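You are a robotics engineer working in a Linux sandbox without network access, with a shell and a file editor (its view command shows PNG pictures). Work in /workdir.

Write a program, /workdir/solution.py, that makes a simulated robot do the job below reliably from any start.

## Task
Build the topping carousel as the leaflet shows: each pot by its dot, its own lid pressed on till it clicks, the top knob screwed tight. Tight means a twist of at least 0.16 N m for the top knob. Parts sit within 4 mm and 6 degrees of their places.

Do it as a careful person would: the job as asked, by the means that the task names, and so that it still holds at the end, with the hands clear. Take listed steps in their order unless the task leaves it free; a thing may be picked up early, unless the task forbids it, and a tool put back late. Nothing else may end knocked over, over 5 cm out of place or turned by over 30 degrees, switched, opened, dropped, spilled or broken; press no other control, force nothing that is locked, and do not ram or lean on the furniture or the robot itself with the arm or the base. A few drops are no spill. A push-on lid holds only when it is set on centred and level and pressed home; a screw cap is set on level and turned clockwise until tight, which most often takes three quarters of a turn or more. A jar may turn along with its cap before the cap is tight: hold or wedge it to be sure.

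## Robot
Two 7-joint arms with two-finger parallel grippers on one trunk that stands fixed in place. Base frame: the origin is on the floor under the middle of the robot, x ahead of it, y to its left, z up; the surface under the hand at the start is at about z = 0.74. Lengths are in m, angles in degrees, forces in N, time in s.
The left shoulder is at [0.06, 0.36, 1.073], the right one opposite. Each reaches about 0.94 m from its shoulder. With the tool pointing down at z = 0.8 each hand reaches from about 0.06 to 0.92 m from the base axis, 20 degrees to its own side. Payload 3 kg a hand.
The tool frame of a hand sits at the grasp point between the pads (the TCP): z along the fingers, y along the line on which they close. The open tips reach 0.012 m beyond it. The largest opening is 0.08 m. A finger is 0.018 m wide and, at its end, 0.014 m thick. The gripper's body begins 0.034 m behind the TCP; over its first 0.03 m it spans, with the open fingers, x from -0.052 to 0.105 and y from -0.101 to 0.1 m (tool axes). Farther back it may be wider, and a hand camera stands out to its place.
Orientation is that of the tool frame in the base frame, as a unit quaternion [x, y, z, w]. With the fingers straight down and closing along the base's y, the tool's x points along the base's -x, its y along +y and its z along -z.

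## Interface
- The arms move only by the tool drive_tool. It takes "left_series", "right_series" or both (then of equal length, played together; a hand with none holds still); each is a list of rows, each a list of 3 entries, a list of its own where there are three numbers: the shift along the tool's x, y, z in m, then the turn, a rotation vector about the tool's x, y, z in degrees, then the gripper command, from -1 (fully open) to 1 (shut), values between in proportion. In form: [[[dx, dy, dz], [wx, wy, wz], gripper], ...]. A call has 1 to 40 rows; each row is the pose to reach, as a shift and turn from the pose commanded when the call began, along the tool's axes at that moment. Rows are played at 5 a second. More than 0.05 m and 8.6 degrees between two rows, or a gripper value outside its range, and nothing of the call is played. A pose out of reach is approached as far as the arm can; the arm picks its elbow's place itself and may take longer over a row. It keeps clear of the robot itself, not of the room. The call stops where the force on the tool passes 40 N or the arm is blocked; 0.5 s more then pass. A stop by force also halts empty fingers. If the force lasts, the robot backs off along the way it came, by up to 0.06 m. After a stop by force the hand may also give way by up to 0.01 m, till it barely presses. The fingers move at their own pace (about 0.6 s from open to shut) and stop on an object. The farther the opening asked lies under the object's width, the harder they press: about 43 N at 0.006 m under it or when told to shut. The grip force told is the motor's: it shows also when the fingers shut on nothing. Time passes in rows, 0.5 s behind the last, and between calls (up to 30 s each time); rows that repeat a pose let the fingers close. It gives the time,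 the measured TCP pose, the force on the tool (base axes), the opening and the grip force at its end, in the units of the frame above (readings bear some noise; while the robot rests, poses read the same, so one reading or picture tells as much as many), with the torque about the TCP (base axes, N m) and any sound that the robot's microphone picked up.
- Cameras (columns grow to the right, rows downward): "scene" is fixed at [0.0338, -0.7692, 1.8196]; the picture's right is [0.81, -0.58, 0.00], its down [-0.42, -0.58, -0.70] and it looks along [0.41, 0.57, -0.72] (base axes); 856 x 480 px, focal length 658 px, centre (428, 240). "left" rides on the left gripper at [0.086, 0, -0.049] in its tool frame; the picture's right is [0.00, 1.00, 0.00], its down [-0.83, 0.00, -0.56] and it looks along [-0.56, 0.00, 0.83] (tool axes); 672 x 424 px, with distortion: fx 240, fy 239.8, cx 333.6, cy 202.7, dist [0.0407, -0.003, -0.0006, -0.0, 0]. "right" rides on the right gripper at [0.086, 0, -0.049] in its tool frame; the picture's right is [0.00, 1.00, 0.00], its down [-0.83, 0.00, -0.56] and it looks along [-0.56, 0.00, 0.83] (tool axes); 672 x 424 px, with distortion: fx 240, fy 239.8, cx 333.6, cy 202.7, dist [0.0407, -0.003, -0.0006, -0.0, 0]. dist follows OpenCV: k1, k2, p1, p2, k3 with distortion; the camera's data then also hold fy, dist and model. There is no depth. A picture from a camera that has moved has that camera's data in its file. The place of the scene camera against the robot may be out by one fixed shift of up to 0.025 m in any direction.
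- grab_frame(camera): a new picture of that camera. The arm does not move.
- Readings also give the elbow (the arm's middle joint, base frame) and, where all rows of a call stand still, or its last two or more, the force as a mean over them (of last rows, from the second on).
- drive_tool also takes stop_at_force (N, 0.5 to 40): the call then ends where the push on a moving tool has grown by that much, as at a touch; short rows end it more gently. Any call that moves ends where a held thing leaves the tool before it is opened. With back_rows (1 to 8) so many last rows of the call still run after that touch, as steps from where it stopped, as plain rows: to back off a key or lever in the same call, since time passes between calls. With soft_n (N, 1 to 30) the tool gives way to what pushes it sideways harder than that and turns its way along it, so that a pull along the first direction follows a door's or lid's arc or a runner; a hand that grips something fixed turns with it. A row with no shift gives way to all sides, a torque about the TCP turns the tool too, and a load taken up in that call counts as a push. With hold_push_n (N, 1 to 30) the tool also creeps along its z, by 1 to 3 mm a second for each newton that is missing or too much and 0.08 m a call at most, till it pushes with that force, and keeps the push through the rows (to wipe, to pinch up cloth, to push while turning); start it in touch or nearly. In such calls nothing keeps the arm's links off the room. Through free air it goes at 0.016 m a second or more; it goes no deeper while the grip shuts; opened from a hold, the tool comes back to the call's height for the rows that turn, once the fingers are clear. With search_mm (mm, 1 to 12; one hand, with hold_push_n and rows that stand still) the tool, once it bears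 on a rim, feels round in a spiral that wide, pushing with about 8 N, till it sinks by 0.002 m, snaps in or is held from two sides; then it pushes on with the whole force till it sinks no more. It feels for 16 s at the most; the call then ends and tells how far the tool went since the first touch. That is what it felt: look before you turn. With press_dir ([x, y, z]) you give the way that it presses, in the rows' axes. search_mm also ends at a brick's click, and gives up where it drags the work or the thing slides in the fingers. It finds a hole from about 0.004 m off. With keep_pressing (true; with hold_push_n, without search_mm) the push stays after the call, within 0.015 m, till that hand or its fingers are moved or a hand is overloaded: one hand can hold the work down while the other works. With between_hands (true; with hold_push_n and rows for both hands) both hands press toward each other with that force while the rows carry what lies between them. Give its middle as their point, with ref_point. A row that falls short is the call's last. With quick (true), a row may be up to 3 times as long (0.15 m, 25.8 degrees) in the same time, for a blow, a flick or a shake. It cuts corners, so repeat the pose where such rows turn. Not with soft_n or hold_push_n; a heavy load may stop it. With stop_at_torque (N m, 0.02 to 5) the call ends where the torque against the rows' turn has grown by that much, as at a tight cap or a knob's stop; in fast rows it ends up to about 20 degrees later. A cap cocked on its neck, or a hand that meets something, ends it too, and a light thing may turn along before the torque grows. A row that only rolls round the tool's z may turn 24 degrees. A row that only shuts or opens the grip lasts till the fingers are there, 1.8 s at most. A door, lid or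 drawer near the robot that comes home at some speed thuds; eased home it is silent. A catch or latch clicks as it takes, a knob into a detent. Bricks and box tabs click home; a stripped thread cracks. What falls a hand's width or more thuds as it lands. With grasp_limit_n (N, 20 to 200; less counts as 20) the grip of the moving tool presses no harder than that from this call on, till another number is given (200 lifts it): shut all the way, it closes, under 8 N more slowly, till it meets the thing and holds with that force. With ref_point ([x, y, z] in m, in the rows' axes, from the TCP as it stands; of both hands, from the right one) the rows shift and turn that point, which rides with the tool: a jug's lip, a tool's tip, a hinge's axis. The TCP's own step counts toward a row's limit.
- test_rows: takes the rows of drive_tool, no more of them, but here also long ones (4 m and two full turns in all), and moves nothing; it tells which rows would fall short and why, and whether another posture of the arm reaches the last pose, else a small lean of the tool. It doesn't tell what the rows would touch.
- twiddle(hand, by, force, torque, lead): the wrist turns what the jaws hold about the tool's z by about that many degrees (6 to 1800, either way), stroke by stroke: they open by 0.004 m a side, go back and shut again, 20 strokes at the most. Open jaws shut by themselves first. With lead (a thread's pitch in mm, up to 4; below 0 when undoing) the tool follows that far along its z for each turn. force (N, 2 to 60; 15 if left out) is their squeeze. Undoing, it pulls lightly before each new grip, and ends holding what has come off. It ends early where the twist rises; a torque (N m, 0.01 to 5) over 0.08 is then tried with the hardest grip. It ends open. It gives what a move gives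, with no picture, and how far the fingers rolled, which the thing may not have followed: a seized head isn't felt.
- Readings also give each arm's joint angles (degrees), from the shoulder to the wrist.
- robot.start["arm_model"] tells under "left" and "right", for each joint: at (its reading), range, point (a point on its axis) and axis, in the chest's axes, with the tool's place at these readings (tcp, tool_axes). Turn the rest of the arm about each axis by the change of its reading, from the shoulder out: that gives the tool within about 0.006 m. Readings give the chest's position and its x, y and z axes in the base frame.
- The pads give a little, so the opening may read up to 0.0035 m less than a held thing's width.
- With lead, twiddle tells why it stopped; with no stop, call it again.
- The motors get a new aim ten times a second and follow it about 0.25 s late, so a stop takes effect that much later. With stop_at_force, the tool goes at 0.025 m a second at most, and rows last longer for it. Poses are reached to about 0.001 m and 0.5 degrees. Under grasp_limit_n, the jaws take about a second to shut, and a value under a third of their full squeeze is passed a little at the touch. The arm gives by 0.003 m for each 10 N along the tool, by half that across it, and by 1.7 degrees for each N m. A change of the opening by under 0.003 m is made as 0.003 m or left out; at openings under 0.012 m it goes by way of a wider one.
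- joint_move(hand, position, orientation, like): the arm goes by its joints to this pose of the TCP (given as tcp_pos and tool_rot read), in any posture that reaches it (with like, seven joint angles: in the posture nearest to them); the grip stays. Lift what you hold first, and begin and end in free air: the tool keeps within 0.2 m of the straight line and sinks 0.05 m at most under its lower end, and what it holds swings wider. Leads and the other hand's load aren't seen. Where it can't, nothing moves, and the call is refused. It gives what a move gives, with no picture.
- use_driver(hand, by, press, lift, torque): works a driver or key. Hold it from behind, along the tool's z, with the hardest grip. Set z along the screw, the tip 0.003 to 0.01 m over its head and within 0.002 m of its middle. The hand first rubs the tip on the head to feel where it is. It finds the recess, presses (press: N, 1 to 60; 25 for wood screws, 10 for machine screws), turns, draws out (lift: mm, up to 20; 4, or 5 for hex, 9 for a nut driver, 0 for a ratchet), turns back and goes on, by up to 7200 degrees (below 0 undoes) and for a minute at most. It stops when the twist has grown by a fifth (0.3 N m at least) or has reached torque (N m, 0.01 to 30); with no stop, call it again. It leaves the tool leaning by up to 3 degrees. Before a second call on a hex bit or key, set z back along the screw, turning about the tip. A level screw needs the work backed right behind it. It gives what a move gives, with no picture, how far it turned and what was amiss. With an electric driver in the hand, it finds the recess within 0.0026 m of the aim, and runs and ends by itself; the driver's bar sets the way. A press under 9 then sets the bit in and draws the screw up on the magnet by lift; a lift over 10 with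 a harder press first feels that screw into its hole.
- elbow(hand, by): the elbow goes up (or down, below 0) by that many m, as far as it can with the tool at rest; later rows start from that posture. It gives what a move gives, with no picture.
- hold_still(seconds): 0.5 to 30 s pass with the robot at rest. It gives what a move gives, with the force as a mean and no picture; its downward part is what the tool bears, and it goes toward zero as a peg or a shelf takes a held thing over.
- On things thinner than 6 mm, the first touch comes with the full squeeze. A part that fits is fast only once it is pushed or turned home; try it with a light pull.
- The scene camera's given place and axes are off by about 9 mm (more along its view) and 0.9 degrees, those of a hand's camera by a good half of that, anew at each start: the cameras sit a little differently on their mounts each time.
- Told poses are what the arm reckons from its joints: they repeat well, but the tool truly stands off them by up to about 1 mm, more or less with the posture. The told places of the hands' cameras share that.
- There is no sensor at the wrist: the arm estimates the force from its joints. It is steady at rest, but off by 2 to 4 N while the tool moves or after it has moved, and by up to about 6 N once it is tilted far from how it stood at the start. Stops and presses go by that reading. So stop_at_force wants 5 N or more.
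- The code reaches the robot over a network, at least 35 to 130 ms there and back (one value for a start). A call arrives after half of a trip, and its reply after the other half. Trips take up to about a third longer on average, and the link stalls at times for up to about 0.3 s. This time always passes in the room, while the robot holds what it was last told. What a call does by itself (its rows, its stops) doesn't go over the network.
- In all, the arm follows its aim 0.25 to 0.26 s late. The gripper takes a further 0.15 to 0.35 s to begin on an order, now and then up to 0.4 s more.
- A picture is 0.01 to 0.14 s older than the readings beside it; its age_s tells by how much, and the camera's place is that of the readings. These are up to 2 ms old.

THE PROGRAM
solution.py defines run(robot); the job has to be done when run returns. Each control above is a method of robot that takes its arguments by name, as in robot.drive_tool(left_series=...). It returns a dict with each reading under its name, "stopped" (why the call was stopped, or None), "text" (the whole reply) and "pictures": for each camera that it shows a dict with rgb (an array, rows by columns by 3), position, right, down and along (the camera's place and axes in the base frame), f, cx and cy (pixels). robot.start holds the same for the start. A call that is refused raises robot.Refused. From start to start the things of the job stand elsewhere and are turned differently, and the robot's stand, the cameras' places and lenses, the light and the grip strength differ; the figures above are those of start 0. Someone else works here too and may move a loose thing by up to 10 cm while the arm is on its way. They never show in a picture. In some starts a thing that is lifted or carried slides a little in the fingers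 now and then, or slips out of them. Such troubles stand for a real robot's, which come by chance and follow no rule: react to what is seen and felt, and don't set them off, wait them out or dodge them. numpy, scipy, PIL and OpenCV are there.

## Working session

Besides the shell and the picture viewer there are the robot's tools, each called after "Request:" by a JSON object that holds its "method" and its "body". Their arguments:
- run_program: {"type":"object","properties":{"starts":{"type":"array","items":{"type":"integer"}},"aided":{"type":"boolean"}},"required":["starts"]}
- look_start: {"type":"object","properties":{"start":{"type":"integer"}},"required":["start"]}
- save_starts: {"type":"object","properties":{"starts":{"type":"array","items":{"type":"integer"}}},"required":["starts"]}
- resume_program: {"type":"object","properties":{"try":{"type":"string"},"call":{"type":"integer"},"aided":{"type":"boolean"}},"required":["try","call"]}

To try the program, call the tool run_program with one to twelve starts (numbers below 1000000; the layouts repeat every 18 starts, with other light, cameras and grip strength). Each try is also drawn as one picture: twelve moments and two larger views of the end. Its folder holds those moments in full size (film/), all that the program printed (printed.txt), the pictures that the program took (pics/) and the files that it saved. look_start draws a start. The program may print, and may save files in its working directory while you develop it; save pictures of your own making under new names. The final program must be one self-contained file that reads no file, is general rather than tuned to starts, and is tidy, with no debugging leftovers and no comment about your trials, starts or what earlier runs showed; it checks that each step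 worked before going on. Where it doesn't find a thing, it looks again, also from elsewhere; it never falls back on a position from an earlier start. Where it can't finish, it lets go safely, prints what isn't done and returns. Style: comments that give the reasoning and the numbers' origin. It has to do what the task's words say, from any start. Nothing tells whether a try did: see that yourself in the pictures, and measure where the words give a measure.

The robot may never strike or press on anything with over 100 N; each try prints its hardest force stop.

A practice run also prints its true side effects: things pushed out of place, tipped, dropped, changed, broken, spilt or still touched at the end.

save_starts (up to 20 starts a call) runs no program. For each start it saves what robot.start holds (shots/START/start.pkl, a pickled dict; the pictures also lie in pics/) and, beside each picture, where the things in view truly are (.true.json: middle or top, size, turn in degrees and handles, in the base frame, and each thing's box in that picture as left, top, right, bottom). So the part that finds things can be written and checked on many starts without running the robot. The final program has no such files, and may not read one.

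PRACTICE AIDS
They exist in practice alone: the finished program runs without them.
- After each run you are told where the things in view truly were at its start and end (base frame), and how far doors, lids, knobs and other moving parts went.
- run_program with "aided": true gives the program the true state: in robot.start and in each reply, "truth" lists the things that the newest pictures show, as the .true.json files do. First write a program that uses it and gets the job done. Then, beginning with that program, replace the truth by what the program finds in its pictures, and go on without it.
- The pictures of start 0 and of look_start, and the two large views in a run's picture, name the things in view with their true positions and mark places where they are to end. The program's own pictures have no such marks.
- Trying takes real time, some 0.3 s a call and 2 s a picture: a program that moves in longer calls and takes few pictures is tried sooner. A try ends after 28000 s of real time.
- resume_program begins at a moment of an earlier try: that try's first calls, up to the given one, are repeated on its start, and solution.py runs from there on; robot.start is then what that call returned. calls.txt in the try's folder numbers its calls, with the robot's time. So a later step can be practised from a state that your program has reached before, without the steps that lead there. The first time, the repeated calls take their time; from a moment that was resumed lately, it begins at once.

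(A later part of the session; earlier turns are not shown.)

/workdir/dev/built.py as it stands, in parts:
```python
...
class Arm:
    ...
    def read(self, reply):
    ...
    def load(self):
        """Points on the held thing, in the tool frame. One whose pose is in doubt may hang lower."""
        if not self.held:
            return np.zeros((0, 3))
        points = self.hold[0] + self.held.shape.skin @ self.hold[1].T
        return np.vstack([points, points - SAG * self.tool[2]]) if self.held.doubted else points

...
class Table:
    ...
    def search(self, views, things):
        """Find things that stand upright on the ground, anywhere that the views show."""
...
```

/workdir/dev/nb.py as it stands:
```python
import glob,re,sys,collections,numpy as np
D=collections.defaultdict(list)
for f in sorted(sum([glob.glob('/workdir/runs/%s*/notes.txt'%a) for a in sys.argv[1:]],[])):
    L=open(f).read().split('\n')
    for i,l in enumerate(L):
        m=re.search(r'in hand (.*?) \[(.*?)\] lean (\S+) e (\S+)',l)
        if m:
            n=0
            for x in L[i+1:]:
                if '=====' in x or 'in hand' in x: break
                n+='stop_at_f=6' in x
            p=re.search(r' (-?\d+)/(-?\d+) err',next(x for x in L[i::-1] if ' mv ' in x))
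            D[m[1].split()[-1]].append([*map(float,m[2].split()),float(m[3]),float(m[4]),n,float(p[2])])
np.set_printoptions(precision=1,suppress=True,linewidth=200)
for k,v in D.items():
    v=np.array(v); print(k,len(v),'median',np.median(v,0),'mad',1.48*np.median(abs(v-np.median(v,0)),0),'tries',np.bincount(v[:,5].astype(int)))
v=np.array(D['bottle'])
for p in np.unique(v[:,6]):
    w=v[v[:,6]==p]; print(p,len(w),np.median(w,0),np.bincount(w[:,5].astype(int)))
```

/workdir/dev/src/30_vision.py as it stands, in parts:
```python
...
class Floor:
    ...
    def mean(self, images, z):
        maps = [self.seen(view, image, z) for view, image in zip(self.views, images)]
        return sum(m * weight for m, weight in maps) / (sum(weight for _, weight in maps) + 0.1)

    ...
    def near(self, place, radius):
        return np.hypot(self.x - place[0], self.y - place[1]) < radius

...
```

```bash
cd /workdir; cat dev/src/50_table*
```

```text
# ---------------------------------------------------------------------------- the table

TRAY_SIZES = (0.332, 0.332), (0.332, 0.312)
LEAFLET_HEIGHT, LEAFLET_LEAN = 0.27, 0.52      # it goes back 0.52 m for each m up
YAW_STEP = 10                                  # grips are chosen among yaws this far apart
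# In close views, look-alikes of a part mostly have a merit under the first of these, rarely 0.09.
LIKELY, SURE = 0.055, 0.11
BERTH = 0.014                                  # a gap this wide counts as wholly safe


class Table:
    """The parts, and the room that there is between them."""

    def __init__(self):
        kinds = [("foot", "white"), ("ring", "black"), ("turntable", "wood"), ("spacer", "black"),
                 ("tier", "wood"), ("knob", "brass"), ("bottle", "green"), ("bottle", "red"),
                 *itertools.product(("pot", "lid"), DOTS)]
        self.things = [Thing(kind, colour) for kind, colour in kinds]
        self["foot"].done = True               # it stays where it stands
        self.ground = Relief(TABLE_Z)          # the table and the trays' floors
        self.rims, self.leaflet = Relief(0), Relief(0)
        self.right_end, self.left_end, self.far_end = -2.0, 2.0, 2.0
        self.first_yaw = None

    def __getitem__(self, name):
        return next(thing for thing in self.things if thing.name == name)

    def known(self):
        return [thing for thing in self.things if thing.pos is not None]

    def level(self, place):
        return float(self.ground.at(place))

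    def footing(self, points):
        """How low the fingers may go."""
        return np.maximum(self.ground.at(points), self.rims.at(points)) + 0.0015

    def rest(self, thing):
        """A fit scatters by 1 mm in height, but nothing reaches into the ground."""
        thing.pos = thing.pos + max(0, self.level(thing.pos) - thing.bottom) * UP

    def base(self):
        """The part of the carousel that shows best where it stands and how it is turned."""
        return self["turntable" if self["turntable"].done else "foot"]

    def is_due(self, thing):
        return all(self[name].done for name in ORDER[:ORDER.index(thing.name)])

    def seat(self, thing):
        """The part that a thing goes onto, the thing's place there, and the height of the
        rim or tip that it has to get past."""
        if thing.kind == "pot":
            guide = self["turntable"]
            well = WELL_CIRCLE * heading(60 * DOTS.index(thing.colour))
            return guide, guide.to_base(well + 0.0045 * UP), guide.pos[2] + 0.014
        if thing.kind == "lid":
            guide = self[f"{thing.colour} pot"]
            return guide, guide.pos + 0.0323 * UP, guide.top
        if thing.kind == "bottle":
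            # The leaflet has the red bottle over the orange pot, the green one over the red pot.
            guide = self["tier"]
            side = np.sign(guide.rot[:, 0] @ self["turntable"].rot[:, 0])
            side *= 1 if thing.colour == "red" else -1
            well = side * TIER_WELL * heading(guide.yaw)
            return guide, guide.pos + well + 0.003 * UP, guide.pos[2] + 0.014
        guide = self["tier"] if thing.kind == "knob" else self.base()
        return guide, at_height(guide.pos, TABLE_Z + STACK[thing.kind]), SPINDLE_TIP

    def turn_due(self, thing):
        """By how much a thing has to be turned on its way, and after what angle that repeats."""
        if thing.kind == "tier":               # it lies along the line from orange to red
            return self["turntable"].yaw - thing.yaw, 180
        if thing.kind == "turntable":          # it lay as the leaflet draws it
            return self.first_yaw - thing.yaw, 360
        return 0, YAW_STEP

    def seated(self, thing):
        """Whether a thing is home. Its seat holds it to 1 mm; one that has missed it stands
        0.01 m higher, or leans, which a part on the spindle can't. The tier's turn only has to
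        be right once the bottles are in."""
        off = thing.pos - self.seat(thing)[1]
        turn = wrap(*self.turn_due(self["tier"])) if thing.kind in ("tier", "bottle") else 0
        note("SEATED", thing.name, (off * 1000).round(1), "tilt %.1f turn %.1f" % (thing.tilt, turn))  # DBG
        lean, swing = (30, 18) if thing.kind in STACK else (6, 4)
        return abs(off).max() < 0.005 and thing.tilt < lean and abs(turn) < swing

    def settle(self, thing, place):
        thing.pos, thing.rot = at_height(place, self.seat(thing)[1][2]), about_z(thing.yaw)
        thing.done = True

    # ------------------------------------------------------------------------ room to move

    def read_room(self, views):
        """Find the table's ends, the trays and the leaflet."""
        floor = Floor(views)
        laid = [floor.seen(view, np.log(view.image * view.camera.gain + 1), TABLE_Z) for view in views]

        # The table's grain runs along y and stripes it every 0.02 m; walls and floor have none.
        grain = np.zeros(floor.x.shape, np.float32)
        for shade, weight in laid:
            fine, coarse = (cv2.GaussianBlur(np.float32(shade.mean(2)), (0, 0), sigmaX=2, sigmaY=blur)
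                            for blur in (0.6, 2.0))
            whole = cv2.erode(np.float32(weight > 0.5), np.ones((9, 9)))
            grain = np.maximum(grain, cv2.medianBlur(abs(fine - coarse), 5) * whole)
        grained = floor.smooth(np.float32(grain > 0.007), 0.012) > 0.5
        across = grained[(floor.x[:, 0] > 0.3) & (floor.x[:, 0] < 0.65)].mean(0) > 0.6
        self.right_end, self.left_end = np.percentile(floor.y[0, across], [0, 100])
        top = self.inland(floor.points) > 0

        # The logarithm of blue over red is about -0.3 to -0.7 on the table, above 0 on a tray.
        cool = (sum((shade[..., 2] - shade[..., 0]) * weight for shade, weight in laid)
                - 0.1) / (sum(weight for _, weight in laid) + 0.1)
        slate = np.float32(ramp(cool, -0.25, 0.05) * top)
        forms = list(itertools.product(TRAY_SIZES, range(-8, 9)))
        scores = [floor.framed(slate, size, yaw) for size, yaw in forms]
        trays = [(middle, *forms[layer])
                 for middle, layer in floor.peaks(scores, 2, spacing=0.33, least=0.3)]
        note("trays", [(np.round(t[0], 3), *t[1:], round(float(np.max(scores, 0)[floor.near(t[0], 0.003)].max()), 2)) for t in trays])  # DBG
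        for middle, size, yaw in trays:
            # A rim is 0.005 m wide, and its place is known to 0.003 m.
            for relief, more, z in ((self.ground, 0, TABLE_Z + TRAY_FLOOR),
                                    (self.rims, 0.006, TABLE_Z + TRAY_RIM), (self.rims, -0.016, 0)):
                relief.draw(cv2.boxPoints((middle, np.add(size, more), yaw)), z)

        # The leaflet stands behind the trays, 0.2 to 0.4 cooler than the table beside it.
        back = max((cv2.boxPoints(tray)[:, 0].max() for tray in trays), default=self["foot"].pos[0] + 0.15)
        paper = (cool > np.median(cool[:, across], 1)[:, None] + 0.16) & (floor.x > back) & top
        self.far_end = floor.x.max()
        for patch in self.patches(floor, paper, 0.02):
            front = np.percentile(patch[:, 0], 1)
            sides = np.percentile(patch[patch[:, 0] < front + 0.03, 1], [0, 100]) + [-0.01, 0.01]
            self.far_end = front + LEAFLET_LEAN * LEAFLET_HEIGHT + 0.02
            for rise in np.arange(0, LEAFLET_HEIGHT, 0.01):
                strip = itertools.product((front + LEAFLET_LEAN * rise, self.far_end), sides)
                self.leaflet.draw(np.array(list(strip)), TABLE_Z + rise + 0.01)
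            note("leaflet", front, sides)  # DBG
        note("room", self.right_end, self.left_end, self.far_end)  # DBG

    @staticmethod
    def patches(floor, mask, least_area):
        joined = cv2.morphologyEx(np.uint8(mask), cv2.MORPH_CLOSE, np.ones((5, 5)))
        count, labels = cv2.connectedComponents(joined)
        patches = [np.float32(floor.points[labels == i]) for i in range(1, count)]
        return [patch for patch in patches if len(patch) * floor.STEP ** 2 > least_area]

    def inland(self, points):
        """How far places lie from the table's nearest end; its front is at x = 0.25 or nearer."""
        x, y = points[..., 0], points[..., 1]
        return np.min([x - 0.25, self.far_end - x, y - self.right_end, self.left_end - y], 0)

    def off_walls(self, points):
        """The least gap of each set of points to the walls beyond the left and the far end."""
        return np.minimum(self.left_end + 0.015 - points[..., 1], self.far_end - points[..., 0]).min(-1)

    def relief(self, skip=()):
        """The heights of all that stands on the ground."""
        relief, skip = Relief(self.leaflet.heights), [thing.name for thing in skip if thing]
        pieces = [thing.to_base(piece) for thing in self.known() if thing.name not in skip
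                  for piece in thing.shape.pieces]
        for piece in sorted(pieces, key=lambda piece: piece[:, 2].max()):
            relief.draw(piece, piece[:, 2].max())
        return relief

    def judge(self, arm, poses, width, skip=()):
        """For poses (x, y, z, yaw, pitch): the arm's strain, and the least gap to anything on
        the way down to them."""
        strain, points = arm.body(poses, width)
        z, relief, gaps = points[..., 2], self.relief(skip), np.zeros(len(poses))
        clear = np.isfinite(strain) & (z > self.footing(points)).all(1)
        for margin in (0.002, 0.004, 0.006, 0.01, BERTH):
            if clear.any():
                clear[clear] = (z[clear] > relief.widened(margin).at(points[clear]) + margin).all(1)
                gaps[clear] = margin
        return strain, np.minimum(gaps, self.off_walls(points))

    def room(self, thing, places):
        """How far places lie from all other things, the trays' rims and the table's ends."""
        bare = np.uint8(self.relief([thing]).heights + self.rims.heights == 0)
        distances = Relief(Relief.STEP * cv2.distanceTransform(bare, cv2.DIST_L2, 5))
        return np.minimum(distances.at(places), self.inland(places) - 0.02)

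    def meets_turntable(self, points):
        """Which points lie in the turntable's disc, or within 0.003 m of it."""
        x, y, z = np.moveaxis(self["turntable"].to_own(points), -1, 0)
        radius, thickness = self["turntable"].shape.profile[1] + 0.003
        return (np.hypot(x, y) < radius) & (z > -0.003) & (z < thickness)

    def overhung(self, thing):
        """Whether a thing reaches under the turntable, so that it can't be lifted straight up."""
        skin, underside = thing.to_base(thing.shape.skin), TABLE_Z + STACK["turntable"]
        below = skin[skin[:, 2] < underside - 0.005]
        return self["turntable"].done and self.meets_turntable(below * [1, 1, 0] + underside * UP).any()

    def free_spots(self, thing, wish, away_from=()):
        """Flat places with room for the thing and the fingers, those near the wish first."""
        spots = np.array(list(itertools.product(np.arange(0.3, 1, 0.02), np.arange(-0.7, 1, 0.02))))
        room = self.room(thing, spots) - thing.shape.radius
        cost = np.linalg.norm(spots - wish, axis=1) - 3 * np.minimum(room, 0.08)
        cost[room <= 0.01] = np.inf
        for place in away_from:
            cost[np.linalg.norm(spots - place[:2], axis=1) < 0.11 + thing.shape.height] = np.inf
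        found = []
        while len(found) < 10 and np.isfinite(cost).any():
            spot = spots[cost.argmin()]
            found.append(at_height(spot, self.level(spot)))
            cost[np.linalg.norm(spots - spot, axis=1) < 0.07] = np.inf
        return found

    # ------------------------------------------------------------------------ following things

    def slack(self, thing):
        """How far a thing may be off, along and about x, y and z."""
        spin = 5 * (thing.kind in FLAT)
        if thing.done or thing.plumb and abs(thing.pos[2] - self.level(thing.pos)) < 0.005:
            return 0.004, 0.004, 0.0015, 0, 0, spin
        return 0.004, 0.004, 0.003, 4, 4, 4

    def confirm(self, views, thing, span, slack=None, turns=(0,), lifts=(0,)):
        """Fit a thing that should be about where it was last known. False if it is not there."""
        before = thing.pos, thing.rot
        align(views, thing, span, self.known(), turns, lifts, step=max(0.0015, span / 25))
        adjust(views, [thing], slack or self.slack(thing), self.known())
        edges, colour = evidence(views, thing, self.known())
        note("confirm", thing.name, thing.pos, ((thing.pos - before[0]) * 1000).round(1), "yaw %.1f tilt %.1f e %.2f c %.2f" % (thing.yaw, thing.tilt, edges, colour))  # DBG
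        if edges > SEEN + 0.1 * (colour < 0.3):     # colours fade in the hand's shadow
            thing.doubted = False
            return True
        thing.pos, thing.rot = before
        return False

    def confirm_base(self, views):
        """Follow the carousel: its turntable spins at a touch, and the whole may be moved."""
        base = self.base()
        pos, rot = base.pos, base.rot
        spins = base.kind == "turntable"
        slack = (0.004, 0.004, 0, 0, 0, 5 * spins)
        for span, turns in ((0.005, range(-6, 7, 2)), (0.11, range(-30, 30, 4))):
            if self.confirm(views, base, span, slack, turns if spins else (0,)):
                break
        else:
            return False
        if spins:
            self.read_dots(views)
        self["foot"].doubted = False
        turn = base.rot @ rot.T
        for thing in self.known():
            if thing.done and thing is not base:
                thing.pos, thing.rot = base.pos + turn @ (thing.pos - pos), turn @ thing.rot
        if self["tier"].done:
            self.confirm_tier(views)
        return True

    def confirm_tier(self, views):
        """Follow the tier. Even under the tight knob it is free to turn, and one bottle alone
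        tips it by 3 degrees."""
        tier = self["tier"]
        bottles = [thing for thing in self.known() if thing.kind == "bottle" and thing.done]
        tip = 3 * sum(np.sign(tier.to_own(bottle.pos)[0]) for bottle in bottles)
        tier.rot = Rotation.from_euler("ZY", [tier.yaw, tip], degrees=True).as_matrix()
        seen = self.confirm(views, tier, 0.0015, (0.002, 0.002, 0.001, 0, 0, 5), range(-20, 21, 2))
        for bottle in bottles:
            self.settle(bottle, self.seat(bottle)[1])
        return seen

    def watch(self, view, skip=()):
        """Mark loose things that lie in plain view and yet show neither edges nor colour there."""
        for thing in self.known():
            loose = not thing.done or thing.kind in ("pot", "bottle")
            steep = apart(view.eye, thing.pos) < 1.5 * (view.eye[2] - thing.top)
            if loose and steep and thing not in skip and thing.in_plain_view(view, self.known()):
                if max(evidence([view], thing, self.known())) < SEEN:
                    note("doubt", thing.name, evidence([view], thing, self.known()))  # DBG
                    thing.doubted = True

    def search(self, views, things):
        """Find things that stand upright on the ground, anywhere that the views show."""
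        floor, trials = Floor(views), []
        for thing in things:
            thing.pos = None
        allowed = (self.inland(floor.points) > 0) & (self.relief().at(floor.points) < TABLE_Z + 0.01)
        for thing in things:
            for place, yaw in floor.standing(thing, allowed):
                trial = thing.put(at_height(place, self.level(place)), about_z(yaw))
                near = [view for view in views if apart(view.eye, place) < 1.2 * (view.eye[2] - TABLE_Z)]
                turns = {"tier": range(-9, 10, 3), "turntable": range(0, 60, 4)}.get(thing.kind, [0])
                # Shadows draw the colour's peak away from a black part.
                span = 0.039 if thing.colour == "black" else 0.018
                align(near, trial, span, self.known(), turns, step=0.003)
                align(near, trial, 0.002, self.known(), step=0.001)
                edges, colour = evidence(near, trial, self.known())
                note("  trial", thing.name, trial.pos, "e %.2f c %.2f" % (edges, colour))  # DBG
                if edges > SEEN and colour > 0.3:
                    trials.append(((edges - 0.15) * np.sqrt(colour), thing, trial, near))
        for _, thing, trial, near in sorted(trials, key=lambda entry: -entry[0]):
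            clash = any(apart(other.pos, trial.pos) < 0.8 * (other.shape.sole + trial.shape.sole)
                        for other in self.known())
            if thing.pos is None and not clash:
                thing.pos, thing.rot, thing.doubted = trial.pos, trial.rot, False
                adjust(near, [thing], self.slack(thing), self.known(), reaches=(2.5, 1.5))
                if thing.kind == "turntable":
                    self.read_dots(near)
                note("found", thing.name, thing.pos, thing.yaw, _)  # DBG

    def merit(self, views, trial, others, surface):
        """By how much a pose explains the pictures better than chance would; 0 if the thing
        can't rest like that."""
        edges, colour = evidence(views, trial, others)
        skin = trial.to_base(trial.shape.skin)
        borne = ((skin[:, 2] - surface.at(skin)).min() < 0.006
                 and (skin[:, 2] - self.ground.at(skin)).min() > -0.004
                 and self.inland(trial.pos) > 0
                 and not any(trial.pierces(other) for other in others if other.kind in FLAT))
        # Heavy ballast favours the pose that shows the most.
        merit = ((snugness(views, trial, others) - SEEN)
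                 * evidence(views, trial, others, ballast=40 * len(views))[0])
        if trial.tilt < 0.01:                  # a fit that is free to lean always does a little better
            merit *= 1.25
        note("  trial", trial.name, trial.to_base(trial.shape.height / 2 * UP), "tilt %.0f e %.2f c %.2f m %.3f" % (trial.tilt, edges, colour, merit * ramp(colour, 0.1, 0.4)), borne)  # DBG
        return merit * ramp(colour, 0.1, 0.4) * (edges > SEEN + 0.05 and borne)

    def search_fallen(self, views, thing):
        """Find a thing that may stand, lie or lean on anything, or have dropped into its seat,
        and return the merit of the pose found."""
        def nearest(place):
            return sorted(views, key=lambda view: np.linalg.norm(view.eye - place))[:4]

        # From afar, three kinds look alike at both ends. A lid most likely faces as it did before.
        alike = thing.kind in ("ring", "lid", "spacer")
        facing = thing.rot[:, 2] + UP / 2 if thing.kind == "lid" else UP
        others = [other for other in self.known() if other is not thing]
        surface = Relief(np.maximum(self.relief([thing]).heights, self.ground.heights))
        floor, support = Floor(views), surface.widened(0.006)
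        heights = np.where(self.inland(floor.points) > 0, surface.at(floor.points), np.inf)
        spins = {"tier": range(0, 180, 15), "turntable": range(0, 60, 15)}.get(thing.kind, [0])
        tilts = range(0, 46 if thing.kind in FLAT else 91 if alike else 181, 15)
        turns = [Rotation.from_rotvec(tilt * heading(azimuth), degrees=True).as_matrix() @ about_z(spin)
                 for tilt in tilts for spin in spins for azimuth
                 in np.linspace(0, 360, max(1, round(24 * np.sin(np.radians(tilt)))), endpoint=False)]
        starts = [[thing.put(place - z * turn[:, 2], turn) for turn in turns for _, z in thing.shape.core]
                  for place in floor.blobs(thing, others, heights)]
        if self.is_due(thing):
            starts.insert(0, [thing.put(self.seat(thing)[1], about_z(spin)) for spin in spins])

        self.search(views, [thing])
        best = 0.0 if thing.pos is None else self.merit(nearest(thing.pos), thing, others, support)
        for count, poses in enumerate(starts):
            if count > 1 and best > SURE:
                break
            near = nearest(poses[0].pos)
            scores = [align(near, pose, 0.012, others, lifts=np.arange(-0.012, 0.013, 0.004), step=0.003)
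                      for pose in poses]
            # Round outlines fit a blob best at first, so each kind of rest gets its turn.
            ranked = [poses[index] for index in np.argsort(scores)[::-1]]
            lying = [pose for pose in ranked[5:] if abs(pose.tilt - 90) < 20]
            for trial in ranked[:5] + lying[:4] + [pose for pose in ranked[5:] if pose.plumb][:2]:
                lean = 0 if trial.plumb else 15
                adjust(near, [trial], (0.01, 0.01, 0.01, lean, lean, 15), others, (5, 4, 3, 2, 1.5, 1.5))
                merit = self.merit(near, trial, others, support)
                if merit > best:
                    thing.pos, thing.rot, best = trial.pos, trial.rot, merit
        if best <= 0:
            thing.pos = None
            return 0
        if alike and thing.rot[:, 2] @ facing < 0:
            thing.turn_over()
        if thing.tilt < 4 and abs(thing.pos[2] - self.level(thing.pos)) < 0.004:
            thing.rot = about_z(thing.yaw)
        if thing.kind == "turntable":
            self.read_dots(views)
        note("fallen", thing.name, thing.pos, thing.rot[:, 2], "tilt %.0f m %.3f" % (thing.tilt, best))  # DBG
        return best

    def read_dots(self, views):
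        """Check the turntable's yaw by the colours of its dots: its outline repeats every
        60 degrees, and its rim and hub match at any yaw."""
        turntable, turns = self["turntable"], np.arange(0, 360, 4)
        track = turntable.to_base([DOT_CIRCLE * heading(turn) + 0.014 * UP for turn in turns])
        votes = np.zeros((len(DOTS), len(turns)))
        for view in views:
            shown = view.sees(track) & turntable.in_the_open(track, view, self.known())
            votes += [view.sample(view.paint(colour), view.project(track)) * shown for colour in DOTS]
        # Neighbouring dots lie 15 steps apart, and each is 5 steps wide.
        scores = sum(np.roll(vote, step - 15 * index)
                     for index, vote in enumerate(votes) for step in range(-2, 3)) / 5
        note("dots", round(scores[0], 1), turns[scores.argmax()], round(scores.max(), 1))  # DBG
        if scores.max() > scores[0] + 1:
            turntable.rot = turntable.rot @ about_z(turns[scores.argmax()])
            align(views, turntable, 0.003, self.known(), range(-8, 9, 2), step=0.001)
            adjust(views, [turntable], (0.004, 0.004, 0, 0, 0, 5), self.known())
```

```bash
cd /workdir/dev; cat > potbias.py <<'EOF'
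import pickle,sys,glob,re
import numpy as np
rows=[]
for pre in sys.argv[1:]:
  for d in sorted(glob.glob('/workdir/runs/%s*'%pre)):
    try: s,c=pickle.load(open(d+'/calls.pkl','rb'))
    except Exception as e: continue
    L=open(d+'/notes.txt').read().split('\n')
    for i,l in enumerate(L):
        m=re.match(r'\s*(\d+)\s+\S+ in hand (\w+) lid \[(.*?)\]',l)
        if not m: continue
        n=int(m[1]); col=m[2]
        mv=next(x for x in L[i-1::-1] if ' mv ' in x)
        mm=re.search(r'mv (\w) goal \[(.*?)\] (-?\d+)/(-?\d+)',mv); yaw=float(mm[3]); pitch=float(mm[4])
        for x in L[i+1:i+6]:
            k=re.search(r'confirm %s pot \[(.*?)\] \[(.*?)\]'%col,x)
            if k: break
        else: continue
        fit=np.array(k[1].split(),float); sh=np.array(k[2].split(),float)/1000
        tr=None
        for j in (n-1,n-2):
            for t in c[j][2].get('truth') or []:
                if t['name']==col+' pot' and tr is None: tr=np.array(t['centre'])
        if tr is None: continue
        R=np.array([[np.cos(np.radians(yaw)),-np.sin(np.radians(yaw))],[np.sin(np.radians(yaw)),np.cos(np.radians(yaw))]])
        e=(fit-tr)[:2]@R*1000; p=(fit-sh-tr)[:2]@R*1000
        rows.append((mm[1]=='l',pitch,*e,*p,*np.array(m[3].split(),float)))
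rows=np.array(rows); np.set_printoptions(precision=2,suppress=True,linewidth=150)
for side in (1,0):
  for lo,hi in ((-20,-8),(-8,8),(8,30)):
    r=rows[(rows[:,0]==side)&(rows[:,1]>lo)&(rows[:,1]<=hi)]
    if len(r): print('left' if side else 'right',lo,hi,len(r),'mean',r[:,2:].mean(0),'sd',r[:,2:].std(0))
EOF
python3 potbias.py 036 037 038 039 040 041 043 044 045; python3 nb.py 041 043 044 045 | tail -30
```

```text
ring 23 median [  0.3   0.1  -1.6  -1.    0.7   2.  -40. ] mad [0.3 0.4 0.4 1.5 0.  0.  0. ] tries [ 0  0 23]
turntable 23 median [  0.1   0.4   0.   -0.2   0.8   2.  -40. ] mad [0.4 0.4 0.3 0.1 0.  0.  0. ] tries [ 0  0 23]
pot 137 median [ 0.2  0.2 -0.6  0.   0.6  1.   0. ] mad [0.9 0.4 0.9 0.6 0.  0.  0. ] tries [  0 137]
lid 140 median [-0.3  0.2 -0.1  1.   0.5  1.   0. ] mad [0.9 0.6 0.7 0.8 0.  0.  0. ] tries [  0 110  21   5   1   1   0   0   0   2]
spacer 23 median [  0.2   0.2  -0.7  -0.2   0.6   2.  -40. ] mad [0.3 0.3 0.6 0.3 0.  0.  0. ] tries [ 0  0 23]
tier 23 median [ 0.1  0.2 -0.3 -0.3  0.6  2.   0. ] mad [0.3 0.3 0.3 0.4 0.  0.  0. ] tries [ 0  0 23]
knob 23 median [ 1.2  0.3 -0.8  0.6  0.5  0.   0. ] mad [0.6 0.3 0.3 1.2 0.1 0.  0. ] tries [23]
bottle 46 median [ 0.3  0.1  0.1 -0.1  0.6  1.  20. ] mad [ 0.4  0.4  0.4  0.4  0.   0.  14.8] tries [ 0 46]
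0.0 16 [ 0.1 -0.1 -0.1 -0.1  0.6  1.   0. ] [ 0 16]
20.0 16 [ 0.3  0.1  0.2 -0.2  0.6  1.  20. ] [ 0 16]
30.0 9 [ 0.4  0.1  0.2 -0.1  0.6  1.  30. ] [0 9]
42.0 5 [ 0.3  0.2  0.1  0.4  0.6  1.  42. ] [0 5]Traceback (most recent call last):
  File "/workdir/dev/potbias.py", line 31, in <module>
    r=rows[(rows[:,0]==side)&(rows[:,1]>lo)&(rows[:,1]<=hi)]
            ~~~~^^^^^
IndexError: too many indices for array: array is 1-dimensional, but 2 were indexed
```

```bash
cd /workdir/dev; python3 - <<'EOF'
import pickle
s,c=pickle.load(open('/workdir/runs/045_start84/calls.pkl','rb'))
for n in (221,255,288,318):
    print(n,c[n][0],[(t['name'],t['centre'],t['yaw']) for t in c[n][2].get('truth') or []])
EOF
cat nb.py
```

```text
221 grab_frame [('marble foot', [0.587, 0.178, 0.829], 41.0), ('bearing ring', [0.587, 0.178, 0.77], 178.0), ('turntable', [0.587, 0.178, 0.796], -96.0), ('salsa pot', [0.578, 0.091, 0.802], -95.0), ('sour cream pot', [0.657, 0.126, 0.802], -161.0), ('guacamole pot', [0.666, 0.212, 0.802], -138.0), ('cheese dip pot', [0.596, 0.264, 0.802], 136.0), ('pickled onion pot', [0.517, 0.229, 0.802], -95.0), ('sweet corn pot', [0.508, 0.143, 0.802], -36.0), ('spacer column', [0.563, 0.679, 0.77], -155.0), ('bottle tier', [0.773, 0.44, 0.759], -90.0), ('red sauce bottle', [0.75, 0.009, 0.789], -167.0), ('green sauce bottle', [0.891, -0.057, 0.785], -25.0), ('red lid', [0.437, -0.268, 0.747], 44.0), ('white lid', [0.603, -0.176, 0.751], -90.0), ('green lid', [0.667, 0.213, 0.866], -172.0)]
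255 grab_frame [('marble foot', [0.587, 0.178, 0.829], 41.0), ('bearing ring', [0.586, 0.178, 0.77], 178.0), ('turntable', [0.586, 0.178, 0.796], -96.0), ('salsa pot', [0.579, 0.091, 0.802], -94.0), ('sour cream pot', [0.657, 0.127, 0.802], -161.0), ('guacamole pot', [0.665, 0.213, 0.802], -138.0), ('cheese dip pot', [0.594, 0.264, 0.802], 136.0), ('pickled onion pot', [0.517, 0.228, 0.802], -94.0), ('sweet corn pot', [0.508, 0.142, 0.802], -35.0), ('spacer column', [0.563, 0.679, 0.77], -155.0), ('bottle tier', [0.773, 0.44, 0.759], -90.0), ('red sauce bottle', [0.75, 0.009, 0.789], -167.0), ('green sauce bottle', [0.891, -0.057, 0.785], -25.0), ('red lid', [0.437, -0.268, 0.747], 44.0), ('white lid', [0.603, -0.176, 0.751], -90.0), ('green lid', [0.666, 0.214, 0.865], -110.0)]
288 grab_frame [('marble foot', [0.587, 0.178, 0.829], 41.0), ('bearing ring', [0.586, 0.178, 0.77], 178.0), ('turntable', [0.586, 0.178, 0.796], -95.0), ('salsa pot', [0.58, 0.091, 0.802], -94.0), ('sour cream pot', [0.658, 0.128, 0.802], -160.0), ('guacamole pot', [0.665, 0.215, 0.802], -139.0), ('cheese dip pot', [0.593, 0.264, 0.802], 137.0), ('pickled onion pot', [0.516, 0.227, 0.802], -93.0), ('sweet corn pot', [0.509, 0.141, 0.802], -35.0), ('spacer column', [0.563, 0.679, 0.77], -155.0), ('bottle tier', [0.773, 0.44, 0.759], -90.0), ('red sauce bottle', [0.75, 0.009, 0.789], -167.0), ('green sauce bottle', [0.891, -0.057, 0.785], -25.0), ('red lid', [0.437, -0.268, 0.747], 44.0), ('white lid', [0.603, -0.176, 0.751], -90.0), ('green lid', [0.667, 0.216, 0.864], 4.0)]
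318 grab_frame [('marble foot', [0.587, 0.178, 0.829], 41.0), ('bearing ring', [0.586, 0.178, 0.77], 179.0), ('turntable', [0.587, 0.178, 0.796], -94.0), ('salsa pot', [0.581, 0.091, 0.802], -93.0), ('sour cream pot', [0.659, 0.129, 0.802], -159.0), ('guacamole pot', [0.665, 0.217, 0.802], -139.0), ('cheese dip pot', [0.592, 0.265, 0.802], 138.0), ('pickled onion pot', [0.515, 0.226, 0.802], -92.0), ('sweet corn pot', [0.51, 0.14, 0.802], -34.0), ('spacer column', [0.563, 0.679, 0.77], -155.0), ('bottle tier', [0.773, 0.44, 0.759], -90.0), ('red sauce bottle', [0.75, 0.009, 0.789], -167.0), ('green sauce bottle', [0.891, -0.057, 0.785], -25.0), ('red lid', [0.437, -0.268, 0.747], 44.0), ('white lid', [0.603, -0.176, 0.751], -90.0), ('green lid', [0.665, 0.217, 0.82], 4.0)]
import glob,re,sys,collections,numpy as np
D=collections.defaultdict(list)
for f in sorted(sum([glob.glob('/workdir/runs/%s*/notes.txt'%a) for a in sys.argv[1:]],[])):
    L=open(f).read().split('\n')
    for i,l in enumerate(L):
        m=re.search(r'in hand (.*?) \[(.*?)\] lean (\S+) e (\S+)',l)
        if m:
            n=0
            for x in L[i+1:]:
                if '=====' in x or 'in hand' in x: break
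                n+='stop_at_f=6' in x
            p=re.search(r' (-?\d+)/(-?\d+) err',next(x for x in L[i::-1] if ' mv ' in x))
            D[m[1].split()[-1]].append([*map(float,m[2].split()),float(m[3]),float(m[4]),n,float(p[2])])
np.set_printoptions(precision=1,suppress=True,linewidth=200)
for k,v in D.items():
    v=np.array(v); print(k,len(v),'median',np.median(v,0),'mad',1.48*np.median(abs(v-np.median(v,0)),0),'tries',np.bincount(v[:,5].astype(int)))
v=np.array(D['bottle'])
for p in np.unique(v[:,6]):
    w=v[v[:,6]==p]; print(p,len(w),np.median(w,0),np.bincount(w[:,5].astype(int)))
```

```bash
cd /workdir/dev; sed -i "s/if t\['name'\]==col+' pot' and tr is None:/if t['name'].endswith(' pot') and tr is None and np.linalg.norm(np.array(t['centre'][:2])-fit[:2])<0.02:/" potbias.py; cat >> potbias.py <<'EOF'
print('fit err', np.percentile(np.linalg.norm(rows[:,2:4],axis=1),[50,75,90,95,99]))
print('pred err', np.percentile(np.linalg.norm(rows[:,4:6],axis=1),[50,75,90,95,99]))
for w in (0.3,0.5,0.7): print('blend',w, np.percentile(np.linalg.norm(w*rows[:,2:4]+(1-w)*rows[:,4:6],axis=1),[50,75,90,95,99]))
EOF
python3 potbias.py 036 037 038 039 040 041 043 044 045
```

```text
left -20 -8 9 mean [ 0.37  0.18 -0.16 -0.09  0.03  0.13 -0.72] sd [1.39 0.67 1.   1.   0.56 0.37 0.48]
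left -8 8 112 mean [ 0.87  0.09  0.66 -0.07 -0.45  0.07 -0.14] sd [0.69 0.5  0.83 0.96 0.73 0.34 0.7 ]
left 8 30 17 mean [ 0.71  0.03  0.53 -0.18  0.39  0.15  0.  ] sd [0.43 0.39 0.6  0.58 1.41 0.3  0.71]
right -20 -8 13 mean [-0.28 -0.35 -0.16 -0.88 -0.34 -0.31 -0.87] sd [2.07 0.48 1.48 0.89 0.57 0.4  1.64]
right -8 8 80 mean [ 0.55  0.38  0.54 -0.04 -0.13  0.37  0.04] sd [0.86 0.65 0.96 0.79 0.96 0.58 0.77]
right 8 30 15 mean [ 0.16  0.26  0.01  0.06 -0.94  0.21  0.47] sd [1.04 0.85 1.25 0.8  1.41 0.85 0.58]
fit err [1.   1.36 2.   2.33 3.25]
pred err [1.1  1.58 2.06 2.47 3.68]
blend 0.3 [1.02 1.48 1.93 2.17 3.25]
blend 0.5 [0.99 1.39 1.97 2.17 2.92]
blend 0.7 [0.96 1.35 1.95 2.23 2.75]
```

```bash
cd /workdir/dev; cat > gc.py <<'EOF'
import glob,re,sys,collections,numpy as np
D=collections.defaultdict(list)
for f in sorted(sum([glob.glob('/workdir/runs/%s*/notes.txt'%a) for a in sys.argv[1:]],[])):
    L=open(f).read().split('\n')
    for i,l in enumerate(L):
        m=re.search(r'===== (.*) advance',l)
        if not m: continue
        g=re.search(r"grip (.*?) \((\S+), '(\w+)', (\S+), (\S+), (\S+), (\S+)\)",L[i+1])
        if not g: continue
        n=0; tr=''
        seat=False
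        for x in L[i+1:]:
            if '=====' in x: break
            n+='stop_at_f=6' in x
            seat|='in hand' in x
            if 'TROUBLE' in x: tr=x.split('TROUBLE')[1]
        if seat: D[m[1].split()[-1]].append((float(g[2]),g[3],float(g[5]),n,tr,f.split('/')[3],m[1]))
for k,v in D.items():
    c=np.array([x[0] for x in v]); print(k,len(v),np.percentile(c,[10,50,75,90,95,100]).round(1))
for x in sorted(D['lid'],reverse=True)[:40]: print(x)
print([x for k in D for x in D[k] if 'click' in x[4] or 'seat' in x[4] or 'spindle' in x[4] or 'stud' in x[4]])
EOF
mv gc.py gcost.py; python3 gcost.py 036 037 038 039 040 041 043 044 045
```

```text
ring 38 [0.  0.  0.5 4.4 4.4 4.6]
turntable 38 [0. 0. 0. 0. 0. 0.]
pot 227 [0.5 0.7 1.6 2.5 2.8 4. ]
lid 230 [0.6 1.5 2.4 3.2 4.9 6.2]
spacer 38 [0.  0.  0.3 0.3 0.3 0.4]
tier 38 [0.  0.  0.2 0.3 0.3 0.6]
knob 38 [4.4 4.4 5.3 5.7 6.  6. ]
bottle 74 [0.  1.3 2.4 3.2 3.8 5.2]
(6.24, 'right', -15.0, 1, '', '039_start56', 'green lid')
(5.9, 'right', -15.0, 1, '', '045_start82', 'yellow lid')
(5.85, 'right', -15.0, 1, '', '044_start75', 'green lid')
(5.85, 'right', -15.0, 1, '', '039_start57', 'green lid')
(5.83, 'right', -15.0, 1, '', '040_start57', 'green lid')
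(5.82, 'right', -15.0, 2, ' green lid it did not click', '045_start84', 'green lid')
(5.65, 'right', -15.0, 3, ' green lid it did not click', '045_start84', 'green lid')
(5.64, 'right', -15.0, 1, '', '043_start72', 'green lid')
(5.63, 'right', -15.0, 1, '', '038_start54', 'green lid')
(5.53, 'right', -15.0, 1, '', '041_start66', 'green lid')
(5.1, 'left', 0.0, 1, '', '044_start73', 'orange lid')
(5.02, 'right', -15.0, 2, '', '041_start64', 'yellow lid')
(4.81, 'right', -15.0, 1, '', '043_start74', 'green lid')
(4.68, 'right', -15.0, 9, '', '045_start84', 'green lid')
(4.35, 'left', 15.0, 5, '', '041_start64', 'orange lid')
(4.29, 'left', 15.0, 1, '', '044_start78', 'white lid')
(4.23, 'left', 15.0, 1, '', '041_start60', 'white lid')
(4.0, 'left', 15.0, 1, '', '045_start82', 'orange lid')
(3.39, 'right', 0.0, 1, '', '045_start82', 'red lid')
(3.39, 'left', 0.0, 1, '', '045_start84', 'red lid')
(3.26, 'right', 0.0, 1, '', '041_start67', 'red lid')
(3.26, 'left', -15.0, 9, '', '044_start78', 'purple lid')
(3.21, 'left', 0.0, 1, '', '040_start61', 'red lid')
(3.2, 'left', -15.0, 1, '', '041_start60', 'purple lid')
(3.17, 'left', 0.0, 2, '', '038_start55', 'yellow lid')
(3.15, 'right', 15.0, 2, '', '045_start80', 'red lid')
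(3.12, 'right', 0.0, 1, '', '041_start64', 'red lid')
(3.1, 'left', 0.0, 1, '', '044_start73', 'yellow lid')
(2.79, 'right', 15.0, 2, '', '040_start62', 'yellow lid')
(2.79, 'left', 15.0, 1, '', '044_start75', 'orange lid')
(2.79, 'left', 15.0, 1, '', '039_start57', 'orange lid')
(2.77, 'right', 15.0, 1, '', '045_start80', 'yellow lid')
(2.75, 'right', 0.0, 1, '', '043_start74', 'red lid')
(2.72, 'left', 15.0, 1, '', '045_start82', 'purple lid')
(2.71, 'left', 15.0, 1, '', '041_start64', 'purple lid')
(2.69, 'left', 15.0, 1, '', '045_start80', 'purple lid')
(2.69, 'left', 15.0, 1, '', '040_start62', 'purple lid')
(2.66, 'left', -15.0, 1, '', '040_start57', 'orange lid')
(2.63, 'left', 0.0, 1, '', '044_start78', 'orange lid')
(2.62, 'left', 0.0, 1, '', '038_start55', 'orange lid')
[(5.65, 'right', -15.0, 3, ' green lid it did not click', '045_start84', 'green lid'), (5.82, 'right', -15.0, 2, ' green lid it did not click', '045_start84', 'green lid')]
```

```bash
cd /workdir/dev; cat > potbias2.py <<'EOF'
import pickle,sys,glob,re
import numpy as np
rows=[];names=[]
for pre in sys.argv[1:]:
  for d in sorted(glob.glob('/workdir/runs/%s*'%pre)):
    try: s,c=pickle.load(open(d+'/calls.pkl','rb'))
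    except Exception as e: continue
    L=open(d+'/notes.txt').read().split('\n')
    for i,l in enumerate(L):
        m=re.match(r'\s*(\d+)\s+\S+ in hand (\w+) lid \[(.*?)\]',l)
        if not m: continue
        n=int(m[1]); col=m[2]
        mv=next(x for x in L[i-1::-1] if ' mv ' in x)
        mm=re.search(r'mv (\w) goal \[(.*?)\] (-?\d+)/(-?\d+)',mv); yaw=float(mm[3]); pitch=float(mm[4])
        tt=re.search(r'confirm turntable \[(.*?)\] \[.*?\] yaw (\S+)',L[i+1])
        for j,x in enumerate(L[i+1:i+6]):
            k=re.search(r'confirm %s pot \[(.*?)\] \[(.*?)\]'%col,x)
            if k: break
        else: continue
        if not tt: continue
        fit=np.array(k[1].split(),float); sh=np.array(k[2].split(),float)/1000
        T=np.array(tt[1].split(),float); a=float(tt[2])
        ws=[T+0.0867*np.array([np.cos(np.radians(a+60*q)),np.sin(np.radians(a+60*q)),0]) for q in range(6)]
        w=min(ws,key=lambda w:np.linalg.norm((w-fit)[:2]))
        def tru(n,suffix,near):
            for t in c[n-1][2].get('truth') or []:
                if t['name'].endswith(suffix) and np.linalg.norm(np.array(t['centre'][:2])-near[:2])<0.02: return np.array(t['centre'])
        tr=tru(n,' pot',fit)
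        nx=next((x for x in L[i+j+2:i+j+5] if ' mv ' in x and 'stop_at_f=7' in x),None)
        if tr is None or nx is None: continue
        ld=tru(int(nx.split(':')[-1].split()[0]) if False else int(nx.split()[0]),' lid',fit)
        if ld is None: continue
        nn=0
        for x in L[i+1:]:
            if '=====' in x or 'in hand' in x: break
            nn+='stop_at_f=6' in x
        R=np.array([[np.cos(np.radians(yaw)),-np.sin(np.radians(yaw))],[np.sin(np.radians(yaw)),np.cos(np.radians(yaw))]])
        f=lambda v:v[:2]@R*1000
        rows.append((mm[1]=='l',pitch,*f(fit-tr),*f(fit-sh-tr),*f(w-tr),*f(ld-tr),nn,(fit[2]-0.7805)*1000)); names.append(d[14:]+' '+col)
rows=np.array(rows); np.set_printoptions(precision=1,suppress=True,linewidth=170)
print('side pitch fit pred well lid-pot n dz')
for r,n in zip(rows,names):
    if r[1]<-8 or r[10]>2: print(r,n)
for lo,hi in ((-20,-8),(-8,8),(8,30)):
    r=rows[(rows[:,1]>lo)&(rows[:,1]<=hi)]
    print(lo,hi,len(r),'mean',r[:,2:].mean(0),'sd',r[:,2:].std(0))
    for nm,cc in (('fit',2),('pred',4),('well',6)):
        e=r[:,8:10]-r[:,2:4]+r[:,cc:cc+2]; print('   ',nm,e.mean(0),e.std(0),np.percentile(np.linalg.norm(e,axis=1),[50,90,100]))
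    e=r[:,8:10]-r[:,2:4]+(r[:,2:4]+r[:,6:8])/2; print('    mix',e.mean(0),e.std(0),np.percentile(np.linalg.norm(e,axis=1),[50,90,100]))
EOF
grep -n "WELL_CIRCLE" src/10_head* src/20_shapes*; python3 potbias2.py 036 037 038 039 040 041 043 044 045
```

```text
src/20_shapes.py:10:WELL_CIRCLE, DOT_CIRCLE = 0.087, 0.047
src/20_shapes.py:96:                        *around(WELL_CIRCLE, 0.0245, 0.014), *around(DOT_CIRCLE, 0.0083, 0.014)],
side pitch fit pred well lid-pot n dz
[ 1.   0.   1.4  0.9  0.7  0.6  1.6  0.4 -2.2 -0.3  3.  -0.2] 037_start47 green
[  1.  -15.    0.2  -0.9  -1.2  -1.9  -0.8  -2.    1.3   0.6   1.   -0.6] 037_start49 red
[ 1.   0.   1.2  0.6  0.2 -0.6  0.5  0.5 -0.6  1.3  3.  -0.3] 038_start50 green
[  1.  -15.    1.1   0.6   0.1   1.   -0.3  -0.    0.    0.    1.    0.2] 038_start51 white
[  0.  -15.    0.9   0.5   0.8   0.7   1.2   0.1   0.3   0.9   1.    0. ] 038_start54 green
[  0.  -15.   -0.4   0.1  -1.1  -1.4  -1.   -1.2   1.9  -0.7   1.    0. ] 039_start56 green
[  0.  -15.    1.1   0.    1.5  -0.1   1.6  -0.6   1.9  -0.7   1.   -0.1] 039_start57 green
[  0.  -15.    1.   -0.2   1.2  -0.4   1.   -0.8   2.2   0.3   1.   -0.4] 040_start57 green
[ 1.  15.   0.6  0.2  0.3  0.   0.1 -0.5  0.8 -0.6  5.  -0.4] 041_start64 orange
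[  0.  -15.    0.7  -0.2   0.3  -1.5   0.1  -1.3  -0.5  -0.9   1.   -1. ] 041_start66 green
[  1.  -15.    0.6  -0.1   0.8   0.4   1.1  -0.   -1.    0.    1.   -0.1] 041_start67 white
[  1.  -15.    2.2  -0.7   1.5  -0.2   0.4  -0.9   1.    0.2   2.   -0.1] 043_start69 white
[ 1.   0.   0.3 -0.5  1.3 -0.8  1.1 -0.3 -0.8 -0.6  3.  -0.7] 043_start69 red
[  0.  -15.    0.8  -0.3   0.8  -0.3   1.5  -0.4   1.3   0.6   1.   -0.4] 043_start72 green
[  0.  -15.    0.2  -0.9   0.3  -2.1   0.7  -2.1   0.    0.    1.   -0.7] 043_start74 green
[  0.  -15.    1.3  -0.3   1.   -0.7   0.8  -0.9   0.9  -0.3   1.   -0.4] 044_start75 green
[ 1.   0.   0.3  0.8 -0.2  0.9  0.4  1.1 -2.  -1.   3.  -0.3] 045_start81 white
[  0.  -15.   -2.2  -1.   -0.2  -0.8  -0.4  -1.4  -4.1  -1.1   3.   -0.6] 045_start84 green
[  0.  -15.   -4.6  -0.5  -2.6  -0.8  -0.7  -1.   -4.5   0.3   2.   -1.2] 045_start84 green
[  0.  -15.   -4.7   0.1  -3.5   0.3   0.3  -0.2  -4.5   0.3   9.   -1.6] 045_start84 green
[ 1.   0.   0.7  1.1  0.7  0.4  0.2  0.3 -1.5  1.6  3.   0. ] 045_start85 green
[  1.  -15.    1.6   1.1   1.1   1.7   0.6   0.8   1.    0.2   1.    0. ] 045_start85 white
[  1.  -15.    0.8   1.   -1.   -0.6   0.2   0.1  -0.9   0.3   1.   -0.6] 045_start85 red
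-20 -8 17 mean [ 0.  -0.1 -0.  -0.4  0.4 -0.7 -0.2 -0.   1.7 -0.4] sd [1.9 0.6 1.4 1.  0.8 0.8 2.1 0.5 1.9 0.5]
    fit [-0.2 -0. ] [2.1 0.5] [1.  4.3 4.5]
    pred [-0.3 -0.3] [1.6 1. ] [1.4 2.7 3.4]
    well [ 0.1 -0.6] [1.3 0.7] [1.3 2.5 2.7]
    mix [-0.  -0.3] [1.5 0.6] [1.3 2.4 3.5]
-8 8 100 mean [ 0.8  0.1  0.6 -0.1  0.7 -0.   0.2 -0.   1.1 -0.4] sd [0.7 0.6 0.9 1.  0.8 1.1 0.9 0.7 0.5 0.4]
    fit [ 0.2 -0. ] [0.9 0.7] [1.  1.4 3. ]
    pred [-0.  -0.3] [1.  1.2] [1.1 2.7 4.3]
    well [ 0.1 -0.2] [1.  1.1] [1.2 2.1 4.3]
    mix [ 0.2 -0.1] [0.9 0.8] [1.1 1.9 2.5]
8 30 11 mean [-0.   0.5 -0.4  0.1 -0.2  0.   0.1  0.1  1.6  0. ] sd [0.9 0.8 0.9 0.8 1.  0.7 1.  0.7 1.1 0.3]
    fit [0.1 0.1] [1.  0.7] [1.  1.4 2.2]
    pred [-0.3 -0.3] [1.1 0.9] [1.  1.6 3.3]
    well [-0.  -0.4] [1.3 0.7] [1.3 2.1 3. ]
    mix [ 0.  -0.1] [1.1 0.7] [1.1 1.7 2.6]
```

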